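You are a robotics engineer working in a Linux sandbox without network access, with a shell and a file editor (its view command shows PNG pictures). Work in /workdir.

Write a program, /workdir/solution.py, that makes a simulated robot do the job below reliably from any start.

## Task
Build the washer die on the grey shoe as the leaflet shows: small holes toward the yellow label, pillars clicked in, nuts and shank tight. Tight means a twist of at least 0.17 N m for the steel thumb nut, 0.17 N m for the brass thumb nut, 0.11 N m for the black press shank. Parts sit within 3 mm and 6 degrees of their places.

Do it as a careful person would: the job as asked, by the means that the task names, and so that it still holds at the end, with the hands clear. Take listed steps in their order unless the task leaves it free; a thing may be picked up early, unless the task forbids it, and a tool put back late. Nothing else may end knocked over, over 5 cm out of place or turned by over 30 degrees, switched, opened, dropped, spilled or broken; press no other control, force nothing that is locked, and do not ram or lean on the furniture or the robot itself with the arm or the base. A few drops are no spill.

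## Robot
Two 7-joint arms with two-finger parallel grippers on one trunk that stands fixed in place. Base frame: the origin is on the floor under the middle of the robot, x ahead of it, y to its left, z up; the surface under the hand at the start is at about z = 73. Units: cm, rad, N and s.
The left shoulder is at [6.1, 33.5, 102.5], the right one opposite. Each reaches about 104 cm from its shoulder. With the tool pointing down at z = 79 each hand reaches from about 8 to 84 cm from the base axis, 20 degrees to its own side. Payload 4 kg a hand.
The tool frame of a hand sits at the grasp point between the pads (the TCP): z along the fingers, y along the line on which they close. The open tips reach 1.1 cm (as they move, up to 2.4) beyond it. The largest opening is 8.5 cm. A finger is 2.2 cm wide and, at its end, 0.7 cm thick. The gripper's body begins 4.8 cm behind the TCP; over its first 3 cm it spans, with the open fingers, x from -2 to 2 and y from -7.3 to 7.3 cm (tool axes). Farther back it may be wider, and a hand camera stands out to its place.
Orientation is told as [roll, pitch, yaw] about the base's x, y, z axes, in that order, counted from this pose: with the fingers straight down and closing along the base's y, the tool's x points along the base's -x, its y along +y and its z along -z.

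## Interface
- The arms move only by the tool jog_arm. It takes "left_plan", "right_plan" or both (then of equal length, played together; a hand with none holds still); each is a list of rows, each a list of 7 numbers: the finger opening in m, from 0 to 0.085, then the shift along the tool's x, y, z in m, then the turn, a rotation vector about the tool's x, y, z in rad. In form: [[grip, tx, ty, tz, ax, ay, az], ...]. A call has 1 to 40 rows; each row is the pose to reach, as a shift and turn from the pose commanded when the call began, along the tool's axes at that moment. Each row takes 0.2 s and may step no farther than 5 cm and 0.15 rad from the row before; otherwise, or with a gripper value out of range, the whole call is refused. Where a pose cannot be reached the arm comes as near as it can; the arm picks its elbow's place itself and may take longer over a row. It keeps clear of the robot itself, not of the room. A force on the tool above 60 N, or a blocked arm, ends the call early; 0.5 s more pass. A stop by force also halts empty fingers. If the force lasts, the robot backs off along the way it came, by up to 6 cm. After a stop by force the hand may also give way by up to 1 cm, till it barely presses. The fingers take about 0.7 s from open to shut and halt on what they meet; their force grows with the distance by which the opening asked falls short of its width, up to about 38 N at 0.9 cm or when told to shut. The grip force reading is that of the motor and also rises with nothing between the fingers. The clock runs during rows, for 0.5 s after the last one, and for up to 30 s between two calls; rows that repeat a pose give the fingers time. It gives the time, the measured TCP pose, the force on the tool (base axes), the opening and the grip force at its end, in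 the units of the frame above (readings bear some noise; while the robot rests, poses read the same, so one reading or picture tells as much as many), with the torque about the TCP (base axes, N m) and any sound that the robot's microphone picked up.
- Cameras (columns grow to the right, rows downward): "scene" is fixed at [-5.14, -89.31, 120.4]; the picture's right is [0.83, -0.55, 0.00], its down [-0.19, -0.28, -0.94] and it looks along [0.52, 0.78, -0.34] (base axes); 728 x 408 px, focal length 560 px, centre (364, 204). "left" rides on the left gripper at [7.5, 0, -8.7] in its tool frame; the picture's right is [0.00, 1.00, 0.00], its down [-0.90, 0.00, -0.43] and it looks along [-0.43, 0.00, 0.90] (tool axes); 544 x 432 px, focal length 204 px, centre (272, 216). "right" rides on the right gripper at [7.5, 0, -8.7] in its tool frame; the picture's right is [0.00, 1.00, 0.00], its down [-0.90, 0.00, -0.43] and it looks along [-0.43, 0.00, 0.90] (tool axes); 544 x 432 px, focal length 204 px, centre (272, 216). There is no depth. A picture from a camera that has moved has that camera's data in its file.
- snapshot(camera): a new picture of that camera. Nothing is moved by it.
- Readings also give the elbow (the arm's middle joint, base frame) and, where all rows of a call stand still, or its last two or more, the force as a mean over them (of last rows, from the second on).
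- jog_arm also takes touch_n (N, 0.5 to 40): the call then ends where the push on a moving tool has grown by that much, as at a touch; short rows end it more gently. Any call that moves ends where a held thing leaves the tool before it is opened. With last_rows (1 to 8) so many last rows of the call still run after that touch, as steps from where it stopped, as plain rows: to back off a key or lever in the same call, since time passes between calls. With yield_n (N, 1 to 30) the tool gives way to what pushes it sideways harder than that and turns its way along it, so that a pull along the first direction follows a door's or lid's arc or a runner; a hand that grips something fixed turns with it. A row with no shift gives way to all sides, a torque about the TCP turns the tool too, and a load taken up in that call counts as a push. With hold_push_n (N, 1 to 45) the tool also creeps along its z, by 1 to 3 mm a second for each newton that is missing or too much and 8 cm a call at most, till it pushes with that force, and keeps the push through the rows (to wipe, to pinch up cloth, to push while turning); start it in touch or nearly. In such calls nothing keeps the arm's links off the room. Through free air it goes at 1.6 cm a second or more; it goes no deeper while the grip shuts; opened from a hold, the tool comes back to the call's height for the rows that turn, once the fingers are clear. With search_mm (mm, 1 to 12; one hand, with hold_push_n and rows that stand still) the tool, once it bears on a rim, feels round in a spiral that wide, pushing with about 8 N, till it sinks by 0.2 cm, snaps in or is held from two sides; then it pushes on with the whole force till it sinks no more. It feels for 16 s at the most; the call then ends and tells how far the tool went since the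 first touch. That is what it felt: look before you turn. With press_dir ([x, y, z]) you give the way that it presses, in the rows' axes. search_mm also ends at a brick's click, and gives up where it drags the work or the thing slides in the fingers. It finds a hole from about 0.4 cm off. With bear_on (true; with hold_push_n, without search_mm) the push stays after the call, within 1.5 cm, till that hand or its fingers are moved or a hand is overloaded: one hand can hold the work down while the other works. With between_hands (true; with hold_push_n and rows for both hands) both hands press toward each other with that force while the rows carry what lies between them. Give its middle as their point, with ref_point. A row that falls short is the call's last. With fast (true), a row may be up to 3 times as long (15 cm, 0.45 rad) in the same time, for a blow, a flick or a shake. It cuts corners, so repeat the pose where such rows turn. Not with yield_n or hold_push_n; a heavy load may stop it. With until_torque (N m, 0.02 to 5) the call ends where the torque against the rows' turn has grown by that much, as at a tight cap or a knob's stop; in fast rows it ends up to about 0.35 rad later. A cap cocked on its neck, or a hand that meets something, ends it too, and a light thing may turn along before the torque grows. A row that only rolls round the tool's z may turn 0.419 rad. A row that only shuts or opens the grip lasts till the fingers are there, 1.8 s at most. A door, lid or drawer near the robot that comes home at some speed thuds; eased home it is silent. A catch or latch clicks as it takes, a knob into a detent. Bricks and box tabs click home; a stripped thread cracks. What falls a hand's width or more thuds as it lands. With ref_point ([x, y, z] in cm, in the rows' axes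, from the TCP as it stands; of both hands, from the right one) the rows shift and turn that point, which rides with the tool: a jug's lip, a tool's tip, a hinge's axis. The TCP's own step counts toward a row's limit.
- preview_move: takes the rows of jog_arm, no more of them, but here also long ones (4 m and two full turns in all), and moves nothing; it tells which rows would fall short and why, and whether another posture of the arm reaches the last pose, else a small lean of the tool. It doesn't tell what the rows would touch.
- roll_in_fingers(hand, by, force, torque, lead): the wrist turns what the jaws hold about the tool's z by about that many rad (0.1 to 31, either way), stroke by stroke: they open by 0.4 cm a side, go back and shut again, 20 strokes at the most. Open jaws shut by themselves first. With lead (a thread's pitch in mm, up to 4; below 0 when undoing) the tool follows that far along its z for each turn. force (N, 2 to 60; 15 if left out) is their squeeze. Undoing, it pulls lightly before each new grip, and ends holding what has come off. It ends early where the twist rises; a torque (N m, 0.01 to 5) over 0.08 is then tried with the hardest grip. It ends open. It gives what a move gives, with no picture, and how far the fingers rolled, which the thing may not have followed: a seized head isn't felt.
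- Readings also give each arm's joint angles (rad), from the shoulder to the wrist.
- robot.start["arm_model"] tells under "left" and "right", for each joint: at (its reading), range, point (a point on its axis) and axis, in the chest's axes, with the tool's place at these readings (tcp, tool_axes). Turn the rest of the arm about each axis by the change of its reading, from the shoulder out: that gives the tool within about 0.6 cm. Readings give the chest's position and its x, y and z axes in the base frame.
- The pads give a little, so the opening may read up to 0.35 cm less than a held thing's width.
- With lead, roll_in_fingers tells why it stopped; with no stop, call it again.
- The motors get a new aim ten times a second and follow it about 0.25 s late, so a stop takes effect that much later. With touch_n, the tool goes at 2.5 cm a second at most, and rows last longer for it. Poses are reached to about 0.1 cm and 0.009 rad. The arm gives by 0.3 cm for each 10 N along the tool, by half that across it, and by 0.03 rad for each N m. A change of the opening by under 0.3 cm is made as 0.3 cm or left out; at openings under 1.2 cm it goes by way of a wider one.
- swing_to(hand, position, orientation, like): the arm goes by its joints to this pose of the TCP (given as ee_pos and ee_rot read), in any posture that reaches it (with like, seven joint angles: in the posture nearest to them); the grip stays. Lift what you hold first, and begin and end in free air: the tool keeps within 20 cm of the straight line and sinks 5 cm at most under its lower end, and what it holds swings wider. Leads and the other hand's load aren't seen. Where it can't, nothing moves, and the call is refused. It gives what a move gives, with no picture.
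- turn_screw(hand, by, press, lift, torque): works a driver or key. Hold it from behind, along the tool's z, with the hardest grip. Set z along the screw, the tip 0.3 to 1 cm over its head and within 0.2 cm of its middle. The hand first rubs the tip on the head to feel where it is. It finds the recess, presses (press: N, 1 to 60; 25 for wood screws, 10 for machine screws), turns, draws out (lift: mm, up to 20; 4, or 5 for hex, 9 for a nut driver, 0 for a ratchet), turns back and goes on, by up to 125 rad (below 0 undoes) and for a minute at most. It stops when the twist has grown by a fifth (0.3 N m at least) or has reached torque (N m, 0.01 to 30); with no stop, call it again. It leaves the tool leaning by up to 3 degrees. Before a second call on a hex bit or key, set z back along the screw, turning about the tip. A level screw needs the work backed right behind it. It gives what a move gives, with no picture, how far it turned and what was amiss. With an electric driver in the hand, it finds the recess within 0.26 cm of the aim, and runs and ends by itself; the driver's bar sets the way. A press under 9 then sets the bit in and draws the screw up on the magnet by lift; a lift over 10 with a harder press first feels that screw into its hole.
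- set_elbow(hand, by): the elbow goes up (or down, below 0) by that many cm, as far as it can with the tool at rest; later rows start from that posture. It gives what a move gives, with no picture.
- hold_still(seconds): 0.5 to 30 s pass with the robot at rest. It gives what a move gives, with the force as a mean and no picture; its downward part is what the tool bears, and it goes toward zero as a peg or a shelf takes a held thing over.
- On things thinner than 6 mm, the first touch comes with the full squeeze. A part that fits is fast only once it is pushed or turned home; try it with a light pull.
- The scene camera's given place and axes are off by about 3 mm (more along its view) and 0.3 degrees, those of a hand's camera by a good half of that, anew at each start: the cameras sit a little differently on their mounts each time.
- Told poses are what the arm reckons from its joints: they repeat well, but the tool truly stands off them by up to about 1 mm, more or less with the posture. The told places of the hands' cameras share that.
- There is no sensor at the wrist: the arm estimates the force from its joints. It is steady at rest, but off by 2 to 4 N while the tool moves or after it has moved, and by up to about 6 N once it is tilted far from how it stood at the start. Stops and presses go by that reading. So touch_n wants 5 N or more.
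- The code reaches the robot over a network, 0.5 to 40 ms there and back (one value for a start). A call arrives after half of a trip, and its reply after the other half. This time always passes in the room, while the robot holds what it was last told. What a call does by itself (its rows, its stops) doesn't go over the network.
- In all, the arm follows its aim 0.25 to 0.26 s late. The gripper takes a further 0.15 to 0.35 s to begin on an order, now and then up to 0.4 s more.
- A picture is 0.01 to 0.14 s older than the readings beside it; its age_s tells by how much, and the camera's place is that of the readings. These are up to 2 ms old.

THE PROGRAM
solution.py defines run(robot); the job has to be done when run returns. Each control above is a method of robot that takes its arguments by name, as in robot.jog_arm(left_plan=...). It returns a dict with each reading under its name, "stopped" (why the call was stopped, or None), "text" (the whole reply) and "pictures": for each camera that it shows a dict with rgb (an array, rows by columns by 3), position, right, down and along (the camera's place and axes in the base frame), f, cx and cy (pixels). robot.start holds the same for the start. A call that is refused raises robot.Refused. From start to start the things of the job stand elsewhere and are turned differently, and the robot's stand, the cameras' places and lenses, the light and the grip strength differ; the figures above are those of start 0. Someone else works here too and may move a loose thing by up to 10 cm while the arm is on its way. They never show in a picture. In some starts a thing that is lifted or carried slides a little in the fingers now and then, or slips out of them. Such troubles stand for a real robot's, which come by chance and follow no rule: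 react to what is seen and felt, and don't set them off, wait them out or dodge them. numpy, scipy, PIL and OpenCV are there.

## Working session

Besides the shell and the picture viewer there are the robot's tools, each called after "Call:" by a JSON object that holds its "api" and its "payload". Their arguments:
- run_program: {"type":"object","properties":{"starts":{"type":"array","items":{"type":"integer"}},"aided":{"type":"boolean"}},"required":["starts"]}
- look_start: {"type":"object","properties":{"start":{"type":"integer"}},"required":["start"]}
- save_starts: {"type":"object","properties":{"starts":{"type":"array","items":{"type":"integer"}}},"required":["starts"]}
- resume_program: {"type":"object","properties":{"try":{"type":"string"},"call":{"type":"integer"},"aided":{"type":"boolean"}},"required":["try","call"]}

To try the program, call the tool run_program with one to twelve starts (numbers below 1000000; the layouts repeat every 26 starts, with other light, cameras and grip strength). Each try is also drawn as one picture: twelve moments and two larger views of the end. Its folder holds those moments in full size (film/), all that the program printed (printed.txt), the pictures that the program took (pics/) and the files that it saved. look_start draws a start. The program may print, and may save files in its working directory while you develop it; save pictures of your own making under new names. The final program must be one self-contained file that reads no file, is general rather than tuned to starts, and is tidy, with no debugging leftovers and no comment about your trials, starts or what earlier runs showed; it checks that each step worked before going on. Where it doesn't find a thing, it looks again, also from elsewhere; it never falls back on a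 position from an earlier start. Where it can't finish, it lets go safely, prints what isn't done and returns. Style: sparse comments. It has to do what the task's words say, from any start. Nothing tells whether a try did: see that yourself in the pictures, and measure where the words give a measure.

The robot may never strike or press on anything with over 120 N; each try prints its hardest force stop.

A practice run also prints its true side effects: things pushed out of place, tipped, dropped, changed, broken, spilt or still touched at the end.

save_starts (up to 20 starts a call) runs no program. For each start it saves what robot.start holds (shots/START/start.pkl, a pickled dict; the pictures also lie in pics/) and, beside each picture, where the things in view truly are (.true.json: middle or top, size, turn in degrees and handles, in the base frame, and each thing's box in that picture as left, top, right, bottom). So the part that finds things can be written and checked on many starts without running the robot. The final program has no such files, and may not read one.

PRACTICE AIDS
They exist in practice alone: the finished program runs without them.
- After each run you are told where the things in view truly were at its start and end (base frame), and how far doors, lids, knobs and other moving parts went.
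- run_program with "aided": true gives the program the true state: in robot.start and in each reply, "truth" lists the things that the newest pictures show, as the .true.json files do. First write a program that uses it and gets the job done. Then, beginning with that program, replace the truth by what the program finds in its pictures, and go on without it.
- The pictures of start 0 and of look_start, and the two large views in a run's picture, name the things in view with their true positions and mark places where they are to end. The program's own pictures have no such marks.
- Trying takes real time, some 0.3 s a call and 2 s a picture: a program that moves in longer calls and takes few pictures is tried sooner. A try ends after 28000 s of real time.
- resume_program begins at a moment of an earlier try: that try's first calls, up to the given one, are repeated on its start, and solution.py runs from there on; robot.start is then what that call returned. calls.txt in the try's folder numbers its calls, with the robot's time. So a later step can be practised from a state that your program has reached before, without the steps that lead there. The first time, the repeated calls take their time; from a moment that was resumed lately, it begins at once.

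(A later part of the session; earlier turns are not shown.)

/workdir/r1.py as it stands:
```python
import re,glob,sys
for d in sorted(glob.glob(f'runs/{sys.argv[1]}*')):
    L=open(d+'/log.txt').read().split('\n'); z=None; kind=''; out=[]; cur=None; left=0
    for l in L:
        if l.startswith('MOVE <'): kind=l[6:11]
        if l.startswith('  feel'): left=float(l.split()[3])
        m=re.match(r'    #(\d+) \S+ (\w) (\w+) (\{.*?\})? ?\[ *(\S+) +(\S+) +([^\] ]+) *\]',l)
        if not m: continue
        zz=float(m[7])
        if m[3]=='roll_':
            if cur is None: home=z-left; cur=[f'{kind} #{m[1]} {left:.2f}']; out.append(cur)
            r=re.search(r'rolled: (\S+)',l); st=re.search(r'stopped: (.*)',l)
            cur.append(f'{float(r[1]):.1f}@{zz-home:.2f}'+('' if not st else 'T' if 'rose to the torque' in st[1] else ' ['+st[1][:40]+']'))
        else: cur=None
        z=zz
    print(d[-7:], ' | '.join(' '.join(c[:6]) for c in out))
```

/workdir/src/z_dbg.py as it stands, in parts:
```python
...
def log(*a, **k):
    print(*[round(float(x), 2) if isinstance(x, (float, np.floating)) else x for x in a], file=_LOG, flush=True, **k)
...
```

```bash
cd /workdir && cat > seg.sh <<'E'
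#!/bin/bash
# seg.sh RUN A B : log between calls, short
awk -v A=$2 -v B=$3 '/^    #/{n=substr($1,2)+0} n>=A && n<=B' /workdir/runs/$1/log.txt | grep -v " look \|checkpoint" | sed -E 's/ [0-9]+s / /; s/ T \[[^]]*\]//; s/ +/ /g; s/jog_a //' | cut -c1-${W:-150}
E
chmod +x seg.sh; ./seg.sh 020_start39 1095 1205 | grep -v swing
```

```text
 held: moved 0.03 [-0.02 0.02 0. ] spin [-0. -0. 0.05] score 0.88
 base: moved [ 0.04 -0.05 -0. ] yaw -0.04 agr 0.63
 #1097 l [57.31 9.02 88.61] F [ 2.4 1.6 -5.4] w 5.4 t 2538 
 #1098 l {'touch_n': 6} [57.21 9.01 86.34] F [ 3.8 2. -4.7] w 5.4 t 2540 
 #1099 l [57.25 9.01 85.98] F [ 3.1 1.4 -4.9] w 5.4 t 2542 
 held: moved 0.03 [-0.03 -0.01 -0. ] spin [-0. 0. -0.01] score 0.89
 feel 0 left 2.03 xy [-0. 0.04] yaw 0.14
 #1101 l [57.26 8.99 85.64] F [ 4.4 1.1 -4.6] w 5.4 t 2543 
 held: moved 0.02 [-0.01 0.01 -0. ] spin [-0. 0. -0.02] score 0.87
 feel 0 left 1.69 xy [0.01 0.02] yaw 0.14
 #1103 l [57.3 8.99 85.26] F [ 3.6 0.9 -4.1] w 5.4 t 2544 
 held: moved 0.03 [ 0. -0.03 0. ] spin [-0. -0. -0.03] score 0.85
 feel 0 left 1.31 xy [0.05 0.02] yaw 0.14
 #1105 l [57.27 8.96 85.05] F [ 2.4 1.5 -1.4] w 5.4 t 2546 
 held: moved 0.01 [-0. -0.01 0. ] spin [-0. -0. -0.01] score 0.81
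 feel 0 left 1.14 xy [ 0.02 -0.01] yaw 0.03
 #1107 l [57.26 8.98 84.9 ] F [ 2. 2.2 -0.1] w 5.4 t 2547 
 held: moved 0.04 [-0.03 -0.01 0. ] spin [ 0. -0. -0.03] score 0.76
 feel 0 left 1.01 xy [0.01 0.01] yaw 0.03
 #1109 l [57.24 8.96 84.64] F [ 1.6 0.6 -4.6] w 5.4 t 2549 
 held: moved 0.04 [-0.03 -0.01 0. ] spin [ 0. -0. -0.05] score 0.73
 feel 1 left 0.69 xy [-0.01 -0.01] yaw 0.03
 #1111 l [57.27 8.94 84.45] F [0. 1.8 4.9] w 5.4 t 2551 
 held: moved 0.05 [-0.04 -0.02 0. ] spin [ 0. -0. -0.04] score 0.71
 feel 0 left 0.53 xy [ 0.02 -0.03] yaw -0.09
 #1113 l [57.27 8.93 84.44] F [-0.9 2.3 8. ] w 5.4 t 2552 
 held: moved 0.06 [-0.03 -0.03 0. ] spin [-0. -0. -0.09] score 0.7
 feel 0 left 0.52 xy [ 0.02 -0.04] yaw -0.14
 #1115 l [57.22 8.96 84.44] F [ 2.6 -0.2 1.2] w 5.4 t 2554 
 held: moved 0.03 [-0.03 -0.01 0. ] spin [ 0. -0. -0.01] score 0.71
 feel 1 left 0.52 xy [-0.03 -0.01] yaw 0.14
 #1117 l [57.21 8.96 84.44] F [ 2.8 0.2 -0.9] w 5.4 t 2555 
 #1118 l [57.21 9. 84.32] F [ 2.5 -0.6 -2.1] w 6.36 t 2556 
 #1119 l [57.19 9. 87.27] F [ 3.3 0.3 -1.5] w 6.36 t 2558 
 #1120 l [57.2 9.02 87.26] F [ 3.5 0.1 -1.3] w 3.17 t 2559 
 #1123 l {'touch_n': 6} [57.26 0.98 85.2 ] F [ 2.3 0.6 -1.4] w 3.19 t 2566 stopped in row 16 (left hand): touch
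 #1124 l {'touch_n': 6} [57.27 0.97 85.18] F [1.5 1.3 3.3] w 3.19 t 2567 
 #1125 l {'hold_push_n': 18} [57.26 0.98 85.03] F [-1.2 3.3 17.8] w 3.29 t 2569 
 #1126 l [57.25 1. 86.21] F [ 3.4 0.4 -4.5] w 3.17 t 2570 
 #1127 l {'touch_n': 6} [57.29 0.98 85.1 ] F [ 2.9 -0.8 -3.1] w 3.17 t 2572 
 pushed -0.14 -0.22
 #1128 l [57.23 1.02 88.29] F [ 2.1 1.6 -2.1] w 3.17 t 2574 
 #1130 l {'touch_n': 6} [57.22 17. 86.54] F [ 3.8 0.2 -2.7] w 3.17 t 2578 stopped in row 10 (left hand): touch
 #1131 l {'touch_n': 6} [57.2 16.99 85.2 ] F [ 3.7 0.7 -1.9] w 3.19 t 2580 stopped in row 9 (left hand): touch
 #1132 l {'touch_n': 6} [57.2 17. 85.19] F [ 4. 1.2 -1.8] w 3.19 t 2582 stopped in row 2 (left hand): touch
 #1133 l {'hold_push_n': 27} [57.22 17.03 85.06] F [-3.7 6.3 26.3] w 3.05 t 2584 
 #1134 l [57.22 16.97 86.64] F [ 4.1 2.1 -2.4] w 3.24 t 2586 
 #1135 l {'touch_n': 6} [57.26 17.03 85.08] F [3.4 0.8 0.2] w 3.24 t 2588 stopped in row 10 (left hand): touch
 #1136 l {'touch_n': 6} [57.27 17.04 85.07] F [2.6 1.2 4.1] w 3.29 t 2589 
 pushed -0.12 -0.24
 #1137 l [57.18 17.03 88.08] F [ 3.5 -1.7 -3.2] w 3.24 t 2590 
 #1138 l [57.2 17.02 88.08] F [ 3.7 -1.5 -2.9] w 8.52 t 2592 
 sits top plate [0.02 0.01 0.47] tilt 4.52 agr 0.82
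 sits top plate [ 0.03 -0.01 0.45] tilt 4.93 agr 0.87
LOST the top plate is not in its place
 fallen [<top plate [57.29 9.01 82.93] tilt 4 yaw -90.6 s 0.57>, <top plate [57.25 9.01 82.85] tilt 5 yaw -90.3 s 0.57>, <top plate [57.25 9.01 82.85]
 seated? [<top plate [57.27 9. 82.34] tilt 0 yaw -89.9 s 0.38>]
search 15 [<top plate [57.29 9.01 82.93] tilt 4 yaw -90.6 s 0.57>] missing []
faint [] missing []
 #1157 l [56.86 9.06 93.39] F [ 2.5 -1.1 -1.2] w 3.24 t 2665 
 #1159 l {'touch_n': 6} [57.24 1. 85.2 ] F [ 1.2 -0.3 0.3] w 3.24 t 2674 stopped in row 20 (left hand): touch
 #1160 l {'touch_n': 6} [57.26 1. 85.18] F [0.3 0.4 5.3] w 3.29 t 2675 
 #1161 l {'hold_push_n': 18} [57.29 0.95 85.06] F [-2. 2.7 17.9] w 3.05 t 2677 
 #1162 l [57.22 0.99 86.36] F [ 4.4 -0.6 -1.7] w 3.24 t 2679 
 #1163 l {'touch_n': 6} [57.28 0.96 85.06] F [3. 0.8 2.1] w 3.24 t 2681 
 pushed -0.14 -0.26
 #1164 l [57.19 1.04 88.05] F [ 3. 1.1 -1.8] w 3.24 t 2682 
 #1166 l {'touch_n': 6} [57.28 17.01 86.6 ] F [2.7 1.5 0.3] w 3.24 t 2687 stopped in row 13 (left hand): touch
 #1167 l {'touch_n': 6} [57.27 16.97 85.15] F [3.7 2.9 5.6] w 3.29 t 2689 
 #1168 l {'hold_push_n': 27} [57.29 16.96 85.07] F [-2. 5.3 25.5] w 3.07 t 2692 
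 #1169 l [57.21 17. 86.52] F [ 3.5 1.9 -1.3] w 3.24 t 2693 stopped in row 4 (left hand): the held thing left the tool; the commanded pose is now the m
 #1170 l {'touch_n': 6} [57.17 17. 85.09] F [3.9 1.5 0.5] w 3.24 t 2696 stopped in row 9 (left hand): touch
 #1171 l {'touch_n': 6} [57.18 17. 85.09] F [2.8 1.9 4.4] w 3.29 t 2697 
 pushed -0.16 -0.22
 #1172 l [57.14 17. 88.12] F [ 4.2 0.2 -2. ] w 3.24 t 2698 
 #1173 l [57.14 17. 88.1 ] F [ 4.1 0.2 -2. ] w 8.52 t 2699 
 sits top plate [0.04 0.01 0.48] tilt 5.04 agr 0.89
 sits top plate [ 0.04 -0.01 0.45] tilt 4.9 agr 0.88
LOST the top plate is not in its place
 fallen [<top plate [57.29 9.01 82.85] tilt 5 yaw -90.2 s 0.61>, <top plate [57.29 9.01 82.85] tilt 5 yaw -90.2 s 0.61>, <top plate [57.29 9.01 82.85]
 seated? [<top plate [57.27 8.98 82.38] tilt 0 yaw -89.9 s 0.40>]
search 15 [<top plate [57.29 9.01 82.85] tilt 5 yaw -90.2 s 0.61>] missing []
faint [] missing []
MOVE <top plate [57.29 9.01 82.85] tilt 5 yaw -90.2 s 0.61> left <top plate [36. 10. 73.6] tilt 0 yaw 15.0 s 0.00> cost 0.06 slant 0 across 0 low 0.2 
 seen <top plate [57.27 8.99 82.85] tilt 5 yaw -90.2 s 0.85> moved [-0.02 -0.01 0. ]
 #1197 l [57.25 9.15 87.1 ] F [ 1. -0.4 -1.7] w 7.25 t 2790 
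 #1198 l {'touch_n': 6} [57.25 9.16 84.44] F [ 2. 0.4 -1.3] w 7.25 t 2792 
 #1199 l [57.24 9.13 84.45] F [ 2.4 0.3 -1. ] w 5.4 t 2793 
 gripped 5.4 off [-0. -0.02 0.01]
 #1201 l [57.21 9.22 87.16] F [ 3.6 -1.3 -6.3] w 5.4 t 2795 
 #1202 l [57.18 9.19 89.27] F [ 1.8 0.6 -7. ] w 5.4 t 2796 
LOST the top plate slipped out
 #1205 l [37.67 9.46 89. ] F [ 2.1 -0.4 -2.5] w 8.52 t 2809 
```

```bash
cd /workdir && ./seg.sh 020_start50 754 830 | grep -v swing; cat src/d_arm.py | sed -n 60,244p
```

```text
 #754 l [60.85 13.92 86.12] F [-0.2 -2.6 1. ] w 8.53 t 1769 
 sits small punch [0.03 0.01 0.03] tilt 0.97 agr 0.62
MOVE slide <spacer plate [77. 18.91 73.4 ] tilt 0 yaw -91.5 s 0.74> left [-2.5 -0. 0. ] 2.27
 #756 l [60.85 13.92 86.11] F [-0.2 -2.7 0.9] w 0.0 t 1772 
 #757 l [60.88 13.89 88.02] F [-0.8 -3.7 0.3] w 0.0 t 1773 
 #759 l [77.11 19.07 78.45] F [-1.6 -1. 0.2] w 0.0 t 1777 
 #760 l {'touch_n': 6} [77.19 19.1 76. ] F [ 1.1 -0.6 1. ] w 0.0 t 1780 
 #761 l [77.1 19.07 79.99] F [-0.2 -1.4 -0.7] w 0.0 t 1781 
LOST the spacer plate is not where it was
 #762 l [77.16 19.1 79.94] F [-0.1 -1.8 0. ] w 8.53 t 1783 
search 15 [<spacer plate [76.72 18.93 73.4 ] tilt 0 yaw -91.3 s 0.74>] missing []
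faint [] missing []
MOVE slide <spacer plate [76.72 18.93 73.4 ] tilt 0 yaw -91.3 s 0.74> left [-2.5 -0. 0. ] 2.1
 #774 l [61.97 14.17 92.46] F [-0.9 -1.3 -0.6] w 0.0 t 1813 
 #776 l [76.85 18.74 78.4 ] F [-1.1 -1.8 1.6] w 0.0 t 1822 
 #777 l {'touch_n': 6} [76.83 18.72 75.89] F [-1.1 -0.6 3. ] w 0.0 t 1825 
 #778 l [76.85 18.79 79.94] F [-1.3 -1.8 0.8] w 0.0 t 1826 
LOST the spacer plate is not where it was
 #779 l [76.83 18.79 79.86] F [-1.2 -2.1 1. ] w 8.53 t 1828 
search 15 [<spacer plate [76.42 18.96 73.4 ] tilt 0 yaw -91.7 s 0.75>] missing []
faint [] missing []
MOVE slide <spacer plate [76.42 18.96 73.4 ] tilt 0 yaw -91.7 s 0.75> left [-2.5 -0. 0. ] 1.99
 #792 l [61.84 13.81 92.38] F [ 0.1 -3.1 0.3] w 0.0 t 1859 
 #794 l [76.56 18.77 78.37] F [ 0.4 -1.3 1.2] w 0.0 t 1865 
 #795 l {'touch_n': 6} [76.65 18.82 76.15] F [-0.9 -1.2 5.3] w 0.0 t 1868 
 #796 l [76.55 18.78 80.09] F [-0.7 -2.4 0.5] w 0.0 t 1869 
LOST the spacer plate is not where it was
 #797 l [76.58 18.75 80.15] F [-1.1 -2.4 -0.1] w 8.53 t 1871 
search 15 [<spacer plate [76.09 18.96 73.4 ] tilt 0 yaw -92.0 s 0.75>] missing []
faint [] missing []
MOVE <spacer plate [76.09 18.96 73.4 ] tilt 0 yaw -92.0 s 0.75> left <spacer plate [44. 16. 73.4] tilt 0 yaw 180.0 s 0.00> cost 2.19 slant 0.35 across
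 seen <spacer plate [76.09 19.02 73.4 ] tilt 0 yaw -92.0 s 0.75> moved [ 0. 0.05 -0. ]
 #812 l [76.15 19.72 76.74] F [ 0.2 -1.7 0.7] w 7.24 t 1904 
 #813 l {'touch_n': 6} [76.09 19.69 75.4 ] F [ 0.4 -3.1 2.5] w 7.21 t 1906 
 #814 l [76.09 19.7 75.39] F [ 0.5 -2.8 2.2] w 5.4 t 1907 
 gripped 5.4 off [ 0.01 -0.03 0.04]
 #816 l [76.14 19.73 77.83] F [-1. -2.5 -3.5] w 5.4 t 1909 
 #817 l [76.12 19.71 83.52] F [-0.5 -1.9 -2.2] w 5.4 t 1910 
 #820 l [44.61 16.01 78.22] F [-0.5 -3.6 -0.3] w 5.4 t 1916 
 held: moved 0.03 [ 0.03 -0.01 0. ] spin [0. 0. 0.05] score 0.76
 #822 l {'touch_n': 6} [44.64 15.99 75.85] F [-0.2 -4.5 -1.8] w 5.4 t 1918 
 #823 l {'touch_n': 5} [44.67 15.99 75.45] F [ 0.6 -4.3 -0.7] w 5.4 t 1920 stopped in row 8 (left hand): touch
 #824 l {'touch_n': 5} [44.65 15.98 75.45] F [ 0.4 -4.4 -1. ] w 5.4 t 1922 stopped in row 4 (left hand): touch
 set spacer plate [-0.03 -0.02 0.06]
 #825 l [44.65 15.98 75.45] F [ 0.4 -4.4 1.9] w 6.37 t 1923 
 #826 l [44.67 16. 77.88] F [-0.7 -2.3 -0.6] w 6.37 t 1924 
MOVE <spacer plate [43.97 15.98 73.4 ] tilt 0 yaw 180.0 s 1.00> left seat cost 0.9 slant 0 across 0 low 0.16 play 1.8
 #827 l [44.69 15.98 77.83] F [-0.7 -2.5 -0.6] w 8.53 t 1926 
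 seen <spacer plate [43.97 15.94 73.4 ] tilt 0 yaw 179.9 s 0.80> moved [ 0.01 -0.04 -0. ]
 #830 l [43.95 15.93 76.46] F [-0.6 -1.8 0.9] w 7.24 t 1929 
        line = line / d
        foot = (self.upper ** 2 - self.fore ** 2 + d * d) / (2 * d)
        up = unit(UP - line * line[2])
        out = np.cross(up, line) * self.sign
        best = None, np.inf
        for swivel in (0.4, 0.1, 0.7, 1.0, -0.2, 1.3):
            elbow = foot * line + np.sqrt(self.upper ** 2 - foot ** 2) * (np.cos(swivel) * up + np.sin(swivel) * out)
            angles, frame = [], np.eye(3)
            for link in (elbow, d * line - elbow, R[:, 2]):
                x, y, z = unit(link) @ frame
                angles += [np.arctan2(y, x), np.arccos(np.clip(z, -1, 1))]
                frame = frame @ rot_z(angles[-2]) @ rot_y(angles[-1])
            rest = frame.T @ R @ self.upright_tool.T
            angles = np.array(angles + [np.arctan2(rest[1, 0], rest[0, 0])])
            for flip in (0, 1):
                q = wrap((angles + flip * vec(0, 0, 0, 0, PI, -2 * angles[5], PI)) * self.senses)
                room = np.minimum(q - self.range[:, 0], self.range[:, 1] - q)
                if room.min() < 0.12 or abs(q[5]) < 0.25 or q[1] < 0.12 or elbow[2] < -5:
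                    continue
                cost = (swivel - 0.4) ** 2 + (np.maximum(0.5 - room, 0) ** 2).sum() * 6
                cost += max(0, d - 68) * 0.15 + max(0, abs(q[4]) - 1.6) + max(0, 0.5 - abs(q[5]))
                if near is not None:
                    cost += 0.05 * np.abs(q - near).sum()
                if cost < best[1]:
                    best = q, cost
            if best[1] < 0.05:
                break
        return best


class Trouble(Exception):
    """A step went wrong in a way that a new attempt may mend."""


class Lost(Trouble):
    """A part is not where it was thought to be."""

    def __init__(self, why, kind, near):
        super().__init__(f'the {kind.name} {why}')
        self.kind, self.near = kind, near


class Stuck(Exception):
    """The job cannot go on."""


class Arm:
    """One arm. aim and aim_axes follow the commanded pose, pos and axes the measured one."""

    GIVE = 0.085  # cm for each N

    def __init__(self, robot, side):
        self.robot, self.side = robot, side
        self.kin = Kinematics(robot.start, side)
        self.mount = np.zeros(6)
        self.grip, self.load, self.clicks = OPEN, None, 0
        self.read(robot.start)
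        self.aim, self.aim_axes = self.pos.copy(), self.axes.copy()

    def read(self, reply):
        def get(key):
            return np.array(reply[f'{self.side}_{key}'], float)
        self.pos, self.joints, self.width = get('ee_pos'), get('joint angles'), float(get('width'))
        self.axes = Rotation.from_euler('xyz', get('ee_rot')).as_matrix() @ DOWN
        self.stopped, self.text = reply['stopped'], reply['text']
        self.extra = get('force'), get('ft_torque'), float(get('finger_force')), reply['time']  #DBG

    def call(self, name, p, R, **args):
        """Makes a call that is meant to end at a pose."""
        before = self.pos
        try:
            self.read(getattr(self.robot, name)(**args))
        except self.robot.Refused as refusal:
            log('refused', refusal)  #DBG
            raise Trouble(f'the {self.side} arm cannot go there: {refusal}') from None
        trace(self, name, args)  #DBG
        self.clicks += 'snap' in self.text or 'click' in self.text
        way = unit(p - self.aim)
        self.aim, self.aim_axes = p, R
        if self.stopped:
            self.aim = p + way * ((self.pos - p) @ way)
            self.catch_up(0.4)
        if self.load and self.width < self.load.width - 0.6:
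            kind, self.load = self.load.kind, None
            raise Lost('slipped out', kind, (before + self.pos) / 2)

    def catch_up(self, slack=0.2):
        """In free air the measured pose tells where the commanded one is."""
        self.aim = np.where(np.abs(self.pos - self.aim) > slack, self.pos, self.aim)
        if np.abs(self.axes - self.aim_axes).max() > 0.03:
            self.aim_axes = self.axes

    def follow(self, poses, **options):
        """Runs one row for each pose; True if nothing stopped it."""
        rows = [[self.grip / 100, *((p - self.aim) @ self.aim_axes / 100).tolist(),
                 *Rotation.from_matrix(self.aim_axes.T @ R).as_rotvec().tolist()] for p, R in poses]
        self.call('jog_arm', *poses[-1], **{self.side + '_plan': rows}, **options)
        return not self.stopped

    def move(self, p=None, R=None, grip=None, step=2.0, rest=0, **options):
        p = self.aim if p is None else np.array(p, float)
        R = self.aim_axes if R is None else R
        self.grip = self.grip if grip is None else float(np.clip(grip, 0, OPEN))
        shift, spin = p - self.aim, Rotation.from_matrix(R @ self.aim_axes.T).as_rotvec()
        n = int(min(40 - rest, np.ceil(max(np.linalg.norm(shift) / step, np.linalg.norm(spin) / 0.1, 0.1))))
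        shares = [k / n for k in range(1, n + 1)] + [1] * rest
        return self.follow([(self.aim + s * shift, turn(s * spin) @ self.aim_axes) for s in shares], **options)

    def lift(self, by, step=2.0):
        self.move(vec(*self.aim[:2], self.pos[2] + by), step=step)
        self.catch_up()

    def lower(self, z, step=0.25, force=6):
        """Goes down to a height; False if it meets something, felt twice at the same place."""
        last = None
        for _ in range(5):
            if self.move(vec(*self.aim[:2], z), step=step, touch_n=force) or self.pos[2] < z + 0.08:
                return True
            if last is not None and self.pos[2] > last - 0.15:
                break
            last = self.pos[2]
        return False

    def ease(self):
        """Stops pushing on whatever holds the tool off its aim."""
        off = self.pos - self.aim
        if np.abs(off).max() > 0.13:
            self.move(self.pos - np.clip(off, -0.06, 0.06), step=0.3)

    def fingers(self, width):
        self.move(grip=width, rest=1)

    def swing(self, p, R, q, splits=2):
        """Goes by the joints; a long or refused way is taken in halves."""
        if not splits or np.abs(q - self.joints).max() < 2.6:
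            try:
                rpy = Rotation.from_matrix(R @ DOWN).as_euler('xyz')
                self.call('swing_to', p, R, hand=self.side, position=p.tolist(), orientation=rpy.tolist(),
                          like=q.tolist())
            except Trouble as trouble:
                if not splits or isinstance(trouble, Lost):
                    raise
            else:
                self.catch_up(0.3)
                if np.linalg.norm(self.pos - p) > 1.0:
                    raise Trouble(f'the {self.side} arm was stopped on its way')
                return
        half = (self.joints + q) / 2
        self.swing(*self.kin.forward(half)[:2], half, splits - 1)
        self.swing(p, R, q, splits - 1)

    def legs(self, p0, q0, p1, R1, q1, depth=3):
        """Splits a swing into as many legs as keep the tool near the straight line."""
        tcp, tool = self.kin.forward((q0 + q1) / 2)[:2]
        middle = (p0 + p1) / 2
        off = tcp - middle
        if depth == 0 or (-0.8 < off[2] < 3 and np.linalg.norm(off) < 6):
            return [(p1, R1, q1)]
        q = self.kin.polish((q0 + q1) / 2, middle, tool)
        if np.linalg.norm(self.kin.forward(q)[0] - middle) > 0.3 or not self.kin.within(q):
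            return [(p1, R1, q1)]
        return self.legs(p0, q0, middle, tool, q, depth - 1) + self.legs(middle, q, p1, R1, q1, depth - 1)

    def press(self, force, shift=0.0):
        """Presses down with a force, and keeps it up over a level shift."""
        self.move(self.aim + shift, step=0.3, rest=7, hold_push_n=force, press_dir=(-UP @ self.aim_axes).tolist())
        self.aim = vec(*self.aim[:2], self.pos[2] - self.GIVE * force)

    def roll(self, by, **options):
        """Turns what is between the fingers; gives how far they rolled."""
        self.call('roll_in_fingers', self.aim, self.aim_axes, hand=self.side, by=by, **options)
        self.grip, self.aim, self.aim_axes = self.width, self.pos, self.axes
        told = re.search(r'fingers rolled: (-?[\d.]+)', self.text)
        return abs(float(told.group(1))) if told else 0.0

    def look(self):
        reply = self.robot.snapshot(camera=self.side)
        picture = reply['pictures'][self.side]
        rows, columns = np.indices(np.shape(picture['rgb'])[:2])
        fingers = (rows > 240) & (np.abs(columns - picture['cx']) > 8 * self.width - 1)
        view = View(picture, self.mount, fingers | (rows > 345))
        note_view(self, view, reply)  #DBG
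        return view
```

```bash
cd /workdir && W=130 ./seg.sh 020_start39 925 975 | grep -v "swing"; echo ....; W=110 ./seg.sh 020_start39 1228 1252 | grep -v "swing\|held"; grep -h "sits .* punch" runs/020*/log.txt | cut -c1-70
```

```text
 #926 r [ 45.7 -21.07 81.89] F [ 0.8 0.3 -0.9] w 1.49 t 2168 
 #927 r [ 45.7 -21.07 92.89] F [ 0.3 0.2 -1.8] w 1.49 t 2170 
 #929 r [55.82 9.03 89.95] F [ 0.3 1.3 -1.6] w 1.49 t 2177 
 held: moved 0.1 [ 0.03 -0.09 0. ] spin [-0. -0. -0.] score 0.49
 base: moved [ 0.03 -0.08 -0. ] yaw -0.05 agr 0.71
 #931 r [55.9 8.92 89.93] F [ 0. 0.5 -0.9] w 1.49 t 2178 
 #932 r {'touch_n': 6} [55.82 8.96 87.52] F [-0.4 -0.5 -1.5] w 1.49 t 2180 
 #933 r [55.84 9.01 87.22] F [-0.2 0.1 -1.1] w 1.49 t 2181 
 feel 0 left 3.97 xy [0. 0.08] yaw 0.05
 #934 r [55.89 8.9 86.93] F [ 0.1 1. -1.7] w 1.49 t 2182 
 feel 0 left 3.68 xy [ 0.05 -0.03] yaw 0.05
 #935 r {'touch_n': 6} [55.87 8.99 83.74] F [-0.1 1. -0.1] w 1.49 t 2186 stopped in row 15 (right hand): touch
 #936 r {'touch_n': 6} [55.88 9. 83.74] F [-1.2 -0.3 4.1] w 1.49 t 2187 
 feel 0 left 0.49 xy [0.04 0.07] yaw 0.05
 #937 r {'touch_n': 6} [55.88 9. 83.74] F [-1.2 -0.3 4.2] w 1.49 t 2188 
 feel 0 left 0.49 xy [0.04 0.07] yaw 0.05
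 #938 r [55.89 9. 83.74] F [-0.4 -0.3 4.1] w 1.49 t 2190 
 feel 1 left 0.49 xy [0.05 0.07] yaw 0.05
 #939 r [55.87 8.97 83.74] F [-0.8 3. 4.4] w 1.49 t 2192 
 feel 2 left 0.49 xy [0.03 0.04] yaw 0.05
 #940 r [55.89 8.99 83.73] F [-1.7 0.2 4.3] w 1.49 t 2193 
 feel 3 left 0.48 xy [0.05 0.06] yaw 0.05
 #941 r [55.79 8.98 83.74] F [ 0. -0.5 4.2] w 1.49 t 2195 
 feel 4 left 0.49 xy [-0.05 0.05] yaw 0.05
 #942 r [55.89 8.96 83.74] F [-2.4 -1.2 4.3] w 1.49 t 2197 
 feel 5 left 0.49 xy [0.05 0.03] yaw 0.05
 #943 r [55.86 8.97 83.73] F [-0.1 -1.4 3.4] w 1.49 t 2199 
 feel 6 left 0.48 xy [0.02 0.04] yaw 0.05
 #944 r [55.91 9.01 83.73] F [-2.2 -2.4 13.1] w 1.49 t 2201 
 #945 r [55.9 8.97 83.73] F [1.2 1. 1.8] w 1.49 t 2202 
 #946 r [55.87 8.91 83.7 ] F [ 1. -0.2 -0.6] w 2.35 t 2204 
 #947 r [55.84 8.98 86.17] F [ 1.4 1. -1. ] w 2.35 t 2205 
 #948 r [55.83 8.99 86.17] F [ 1.4 0.8 -0.8] w 8.47 t 2207 
 sits small punch [0.05 0.01 0.36] tilt 0.64 agr 0.57
 #950 r [55.82 8.94 86.76] F [ 1.1 -0.1 -1.6] w 8.47 t 2207 
 sits small punch [0.03 0. 0.44] tilt 1.19 agr 0.63
LOST the small punch is not in its place
 fallen [<small punch [56.4 -1.69 78.02] tilt 8 yaw -0.0 s 0.21>, <small punch [56.59 -1.55 81.3 ] tilt 166 yaw -179.9 s 0.16>, <s
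 seated? [<small punch [55.84 9.01 79.69] tilt 0 yaw -89.9 s 0.45>]
search 15 [] missing []
faint [] missing []
MOVE <small punch [55.84 9.01 79.69] tilt 0 yaw -89.9 s 0.45> right seat cost 2.97 slant 0 across 0.35 low 3.9 play 1.8
 #969 r [55.93 8.69 90.34] F [ 0.9 -0.6 0. ] w 5.47 t 2289 
 seen <small punch [55.84 9.06 79.69] tilt 0 yaw -89.9 s 0.48> moved [-0. 0.05 0. ]
 #972 r [55.48 9.04 85.21] F [ 0. -0.8 0.1] w 3.29 t 2296 
 #973 r {'touch_n': 6} [55.49 9.08 83.61] F [-0.3 -0.1 -0.5] w 3.29 t 2298 
 #974 r [55.49 9.09 83.61] F [-0.2 -0.1 -0.4] w 1.49 t 2299 
 gripped 1.49 off [ 0. -0.03 -0.04]
....
 base: moved [-0.06 -0.02 -0. ] yaw -0.0 agr 0.62
 #1229 l [57.13 8.99 88.63] F [ 2.2 1.1 -4.8] w 5.4 t 2865 
 #1230 l {'touch_n': 6} [57.15 9. 86.38] F [ 1.8 -0.6 -4.7] w 5.4 t 2868 
 #1231 l [57.18 8.98 86.11] F [ 2.6 -0.2 -4.7] w 5.4 t 2869 
 feel 0 left 2.13 xy [0.02 0.03] yaw -0.01
 #1233 l [57.21 9.01 85.79] F [ 2.1 -1. -5.1] w 5.4 t 2870 
 feel 0 left 1.81 xy [0.05 0.06] yaw -0.01
 #1235 l [57.2 8.99 85.45] F [ 1.7 -0.3 -4.9] w 5.4 t 2871 
 feel 0 left 1.47 xy [0.04 0.04] yaw -0.01
 #1237 l [57.19 9.01 85.08] F [ 2.1 -0.1 -5. ] w 5.4 t 2873 
 feel 0 left 1.1 xy [0.03 0.06] yaw -0.01
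 #1239 l [57.19 8.94 84.74] F [ 3.5 0.2 -5. ] w 5.4 t 2874 
 feel 0 left 0.76 xy [ 0.03 -0.01] yaw -0.01
 #1241 l [57.2 8.93 83.97] F [ 4.4 -0.3 -5.4] w 5.4 t 2876 
 feel 0 left -0.01 xy [ 0.04 -0.02] yaw -0.01
 #1243 l [57.17 8.96 84.03] F [ 4.1 -0.4 -2.3] w 6.36 t 2877 
 #1244 l [57.16 8.96 86.73] F [ 3.4 -0.3 -1.7] w 6.36 t 2878 
 #1245 l [57.17 8.95 86.73] F [ 3.5 -0.3 -1.7] w 8.52 t 2880 
 sits top plate [-0.02 -0.09 0.01] tilt 0.42 agr 0.84
MOVE <brass thumb nut [ 58.84 -17.37 74.6 ] tilt 0 yaw -0.0 s 0.75> right seat cost 0.22 slant 0 across 0 low 
 #1249 r [ 34. -45.95 100.01] F [ 1.4 -0.3 0.2] w 6.43 t 2896 
 seen <brass thumb nut [ 58.86 -17.36 74.6 ] tilt 0 yaw -0.0 s 0.80> moved [ 0.02 0.01 -0. ]
  sits large punch [-0.03  0.02 -0.21] tilt 0.69 agr 0.3
  sits small punch [ 0.03 -0.02  0.04] tilt 1.18 agr 0.57
  sits large punch [-0.    0.02 -0.14] tilt 0.8 agr 0.7
  sits small punch [0.03 0.03 0.05] tilt 0.58 agr 0.55
  sits large punch [-0.02  0.01 -0.09] tilt 0.61 agr 0.53
  sits small punch [ 0.01  0.01 -0.03] tilt 1.42 agr 0.57
  sits large punch [ 0.01 -0.   -0.15] tilt 1.14 agr 0.67
  sits small punch [ 0.04 -0.02  0.07] tilt 0.47 agr 0.57
  sits large punch [ 0.    0.04 -0.03] tilt 1.22 agr 0.44
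  sits small punch [0.04 0.07 0.07] tilt 0.84 agr 0.45
  sits large punch [ 0.01 -0.02  0.02] tilt 1.21 agr 0.34
  sits small punch [0.05 0.01 0.36] tilt 0.64 agr 0.57
  sits small punch [0.03 0.   0.44] tilt 1.19 agr 0.63
  sits small punch [-0.01  0.01  0.21] tilt 1.57 agr 0.34
  sits large punch [ 0.   -0.02 -0.11] tilt 1.54 agr 0.53
  sits small punch [ 0.02 -0.01 -0.01] tilt 2.33 agr 0.59
  sits large punch [-0.   -0.   -0.07] tilt 0.1 agr 0.6
  sits small punch [ 0.01 -0.02 -0.11] tilt 0.93 agr 0.49
  sits large punch [-0.04 -0.01 -0.31] tilt 2.86 agr 0.69
  sits large punch [-0.05 -0.06 -0.05] tilt 1.62 agr 0.64
  sits small punch [ 0.03 -0.01 -0.05] tilt 2.78 agr 0.52
  sits large punch [-0.01 -0.02 -0.05] tilt 1.27 agr 0.43
  sits small punch [ 0.02 -0.03 -0.05] tilt 1.58 agr 0.51
  sits large punch [ 0.02 -0.02 -0.1 ] tilt 0.57 agr 0.75
  sits small punch [0.03 0.01 0.03] tilt 0.97 agr 0.62
```

```bash
cd /workdir && sed -n '/def find_fallen/,$p' src/h_scene.py; sed -n '/def make_sure/,$p' src/j_robot.py
```

```text
    def find_fallen(self, kind, views, low, high, guesses):
        """Candidates for a part at any height and tilt, as when it has dropped on the work."""
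        starts, found = [], []
        for some in [views] if kind.round else [[v] for v in views[:3]]:
            plan = Plan(some, low, high)
            plan.explain(self.things)
            for plane, group in itertools.product(range(0, 16, 2 - kind.round), plain(kind) + odd(kind)):
                starts += plan.matches(kind, group, 2, plane)
        mark_known(views, self.things)
        trials = [thing.tilted(angle * axis) for thing in shortlist(starts, views, 24 if kind.round else 10)
                  for axis, angle in [(UP, 0), *itertools.product(thing.R.T[int(thing.tilt > 1):2], (0.35, -0.35))]]
        for trial in trials + guesses:
            trial.guided = trial in guesses
            close = nearest_views(views, trial.middle, 4)
            fit(trial, close, self.things, (8, 5, 3, 2, 1.5), (1, 1, 1), (0.3, 0.3, 0.3))
            if (trial.guided or rests(trial, self.things)) and not clash(trial, self.things):
                trial.score = likeness(trial, close, self.things) - 0.02
                found.append(trial)
        log('  fallen', sorted(found, key=lambda t: -t.score)[:3])  #DBG
        mark_known(views, [])
        return found

    def find_seated(self, places, views):
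        """Candidates for a part that has dropped into one of these places; a sunk ring shows only its bore."""
        for thing in places:
            thing.guided, flush, close = True, thing.kind in RINGS, nearest_views(views, thing.middle, 4)
            mark_known(close, self.things * flush)
            fit(thing, close, self.things, (3, 2, 1.5), (0.03, 0.03, 0.15), (0, 0, 0))
            thing.score = likeness(thing, close, self.things) + (0.08 if flush else -0.08)
        log('  seated?', places)  #DBG
        mark_known(views, [])
        return places

    def accept(self, found, least):
        def worth(thing):
            return thing.score - 0.1 * len(self.doubts(thing))

        for thing in sorted(found, key=lambda t: -worth(t)):
            if worth(thing) > least and thing not in self.things and self.missing([thing.kind]):
                if not clash(thing, self.things):
                    self.things.append(thing)


    def make_sure(self, views, found, known=(), area=AREA, least=0.3):
        """Looks closely at faint new finds and at the likeliest places of what is missing."""
        scene, seen = self.scene, []
        for _ in range(3):
            faint = [t for t in scene.loose() if t.score < 0.47 and t not in known]
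            for kind in scene.missing():
                likely = [t for t in found if t.kind is kind and t.score > 0.12 and not clash(t, scene.things)]
                faint += sorted(likely, key=lambda t: -t.score)[:2]
            log('faint', faint, 'missing', [k.name for k in scene.missing()])  #DBG
            fresh = []
            for thing in faint:
                if all(np.linalg.norm(thing.middle - p) > 4 for p in seen):
                    seen.append(thing.middle)
                    fresh += self.look_round(thing.middle, 2, 21)
            if not fresh:
                return
            views += fresh
            scene.things = scene.others(*faint)
            found = scene.find(Plan(views, *area), faint, least)

    def search(self, near, kind, seats):
        """Looks for a part that is not where it was: round that place and in its seats, then everywhere."""
        scene, views, near = self.scene, [], vec(*near[:2], TABLE + 1)
        scene.dropped[kind] = near
        ring = [near + 11 * R[0] for R in flat(72, 2 * PI)]
        for span, least in ((15, 0.32), (24, 0.3), (200, 0.2)):
            if span == 15:
                views += self.look_round(near, 3, 27)
                if seats and np.linalg.norm(near - scene.shoe.t) < 20:
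                    views += self.look_round(np.mean([seat.pose(scene.shoe).middle for seat in seats], axis=0), 2, 21)
            elif span == 24:
                views += [self.look_at(np.clip(p, (28, -56, 0), (96, 54, 99)), 28) for p in ring]
            else:
                views += self.overview(104) + self.far_side()
            views = [v for v in views if v is not None]
            area = np.maximum(near[:2] - span, AREA[0]), np.minimum(near[:2] + span, AREA[1])
            self.forget_moved(views)
            known = list(scene.things)
            found = scene.find(Plan(views, *area))
            if not any(t.kind is kind and t.score > 0.55 for t in scene.others(*known)):
                scene.things = [t for t in scene.things if t in known or t.kind is not kind]
                found += scene.find_fallen(kind, views, *area, [t for seat in seats for t in seat.cocked(scene.shoe)])
                seated = scene.find_seated([seat.pose(scene.shoe, seat.catch) for seat in seats], views)
                scene.accept([t for t in found + seated if t.kind is kind], least)
                known += seated
            log('search', span, scene.others(*known), 'missing', [k.name for k in scene.missing()])  #DBG
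            self.make_sure(views, [t for t in found if t.score > least - 0.1], known, area, least)
            if not scene.missing([kind]):
                return

    def forget_moved(self, views, keep=None):
        """Follows loose things that were nudged; drops and gives those that close pictures no longer show."""
        gone, things = [], self.scene.things
        for thing in self.scene.loose():
            close = [v for v in nearest_views(views, thing.middle, 3) if np.linalg.norm(v.eye - thing.middle) < 33
                     and len(seen_edges(thing, v, things)[0]) > 0.8 * len(thing.solid.edges(thing.local(v.eye))[0])]
            if close and thing is not keep:
                stayed = fit(thing.copy(), close, things, (3, 2), (0.3, 0.3, 0))
                nudged = fit(thing.copy(), close, things, (10, 8, 5, 3, 2))
                score = agreement(stayed, close, things)
                if likeness(nudged, close, things) > max(0.45, score + 0.2):
                    log('nudged', thing, nudged)  #DBG
                    thing.R, thing.t = nudged.R, nudged.t
                elif score < min(0.17, 0.25 * thing.score):
                    gone.append(thing)
        self.scene.things = self.scene.others(*gone)
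        self.scene.dropped.update((t.kind, t.middle) for t in gone)
        if gone:  #DBG
            log('gone', gone)  #DBG
        return gone
```

```bash
cd /workdir && cat > r2.py <<'E'
import re,glob,sys
key=sys.argv[1]
for d in sorted(sum([glob.glob(f'runs/{p}*') for p in sys.argv[2:]],[])):
    out=[];cur=None
    for l in open(d+'/log.txt'):
        if l.startswith('    #'): n=l.split()[0]
        if l.startswith('MOVE'):
            cur=None
            if key in l[:26] and ' seat ' in l: cur=[l[6:7]+n]; out.append(cur); last=None
        if cur is None: continue
        if l.startswith('  feel'):
            h,x=int(l.split()[1]),float(l.split()[3])
            if h>1: cur.pop()
            cur.append(f'{x:.2f}'+(f'h{h}' if h else ''))
        if l.startswith('  pushed'): cur.append('P'+','.join(l.split()[1:]))
        if l.startswith(('LOST','TROUBLE')): cur.append('!!')
    print(d[5:8],d[-2:],' | '.join(' '.join(c) for c in out))
E
python3 r2.py " punch [" 014 015 020 | cut -c1-200; python3 r2.py "ring [" 020 | grep -o "^......\|[ls]#[^|]*" | tr '\n' ' ' | sed 's/020/\n/g'
```

```text
014 t0 
014 t1 l#657 3.98 3.65 0.35 | s#682 3.93 3.55 0.46 0.46 0.46h4
014 10 l#781 4.00 3.71 3.40 0.21 | s#803 4.01 3.73 3.44 0.19
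014 11 l#524 3.90 3.59 0.24 | s#549 4.01 3.69 0.17
014 12 l#548 3.97 3.67 0.20 | s#572 4.02 3.65 0.23
014 t2 
014 t3 
014 t4 l#563 3.90 3.56 0.24 | s#587 3.90 3.54 0.27
014 t5 l#544 3.93 3.48 0.38 | s#569 4.17 3.89 3.64 0.35
014 t6 l#547 4.01 3.67 0.19 | s#571 3.94 3.56 0.19
014 t7 l#885 !! | l#981 !! | l#1161 4.20 4.20 3.86h1 3.57 0.42 0.41 0.41h1
014 t9 l#601 4.04 3.62 0.32 | s#627 4.06 3.79 3.54 0.20
015 13 
015 14 l#539 3.96 3.64 0.20 | s#560 3.92 3.59 0.21
015 15 l#546 3.96 3.63 0.26 | s#568 3.96 3.60 0.19
015 16 l#722 4.08 4.08 3.73h5 3.39 0.24 | s#749 3.96 3.57 0.23
015 17 l#650 4.01 3.70 0.21 | s#674 4.06 3.71 3.38 0.14
015 18 
015 19 
015 20 
015 21 l#644 4.12 3.85 3.58 0.27 | s#667 3.98 3.62 0.30
015 22 
015 23 l#610 4.10 3.75 3.46 0.21 | s#635 4.05 3.71 3.38 0.31
015 24 l#636 4.02 3.71 3.40 0.26 | s#660 3.94 3.60 0.23 !! !!
020 25 l#529 4.05 3.65 0.24 | s#553 4.02 3.72 3.40 0.25
020 26 l#601 3.97 3.59 0.23 | s#622 4.02 3.68 0.22
020 28 l#570 4.05 3.67 0.23 | s#594 3.93 3.55 0.25
020 33 l#707 4.08 4.07 3.76h1 3.45 0.20 | s#732 3.92 3.59 0.26
020 34 l#616 3.98 3.67 0.20 | s#637 3.99 3.63 0.22
020 39 l#894 4.01 3.68 0.28 | s#916 3.97 3.68 0.49 0.49 0.48h6 !! | s#968 3.99 3.64 0.34
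020 41 l#586 !! | l#624 4.10 3.77 3.46 0.23 | s#700 3.93 3.58 0.21
020 44 
020 45 l#820 4.08 4.08 3.72h1 3.38 0.33 | s#846 3.96 3.62 0.16
020 46 l#566 3.97 3.67 0.25 | s#598 3.94 3.61 0.23
020 48 l#665 4.00 3.64 0.24 | s#686 3.96 3.60 0.23
020 50 l#708 4.00 3.61 0.21 | s#730 4.02 3.61 0.27

 25 l#139 1.06 0.69 P0.01,-0.04  s#172 1.18 1.18 0.85h3 P-0.02,-0.01  
 26 l#144 1.15 1.09 0.79h1 P-0.01,0.0  s#176 1.18 1.18 1.07h28 !! P0.01,-0.01  s#244 1.03 0.72 P0.02,0.03  
 28 l#150 1.22 1.22 0.89h9 P-0.01,0.0  s#188 !!  s#206 1.12 0.73 P-0.02,-0.02  
 33 l#163 1.19 1.19 0.85h4 P-0.02,-0.01  s#217 1.18 1.18 0.90h22 P-0.03,0.0  
 34 l#169 1.19 1.18 0.85h1 P-0.06,-0.07  s#220 1.06 0.69 P-0.08,-0.08  
 39 l#144 1.21 1.21 1.05h22 1.05 0.89h25 P1.18,0.99 !!  l#256 1.21 1.21 1.08h19 1.08 0.94h28 0.94 0.91h4 P1.15,1.01 !!  l#378 1.20 1.19 1.06h20 1.06 0.91h12 P1.12,1.12 !!  l#474 1.04 0.68 P-0.13,-0.12  s#503 1.19 1.19 0.83h25 P-0.11,-0.11  
 41 l#140 1.04 0.70 P-0.01,-0.03  s#178 1.07 0.69 P-0.02,-0.02  
 44 l#173 1.08 0.75 P-0.06,-0.07  s#205 1.19 1.19 0.83h4 P-0.07,-0.07 
 45 l#166 1.20 1.18 1.05h22 1.05 0.91h14 P1.11,1.15 !!  l#262 1.06 0.70 P0.0,0.01  s#309 1.18 1.17 1.07h28 !! P0.01,-0.01  s#378 1.25 1.25 0.98h4 0.74 P0.01,0.01  
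 46 l#146 1.04 0.68 P-0.04,-0.05  s#221 1.13 0.78 P-0.04,-0.04  
 48 l#150 1.11 0.79 P-0.07,-0.06  s#185 1.21 1.21 0.90h17 P-0.06,-0.06  
 50 l#162 1.20 1.20 1.12h28 !!  l#229 1.18 1.16 0.88h6 P-0.1,-0.09  s#285 1.19 1.19 0.92h6 P-0.06,-0.08  
```

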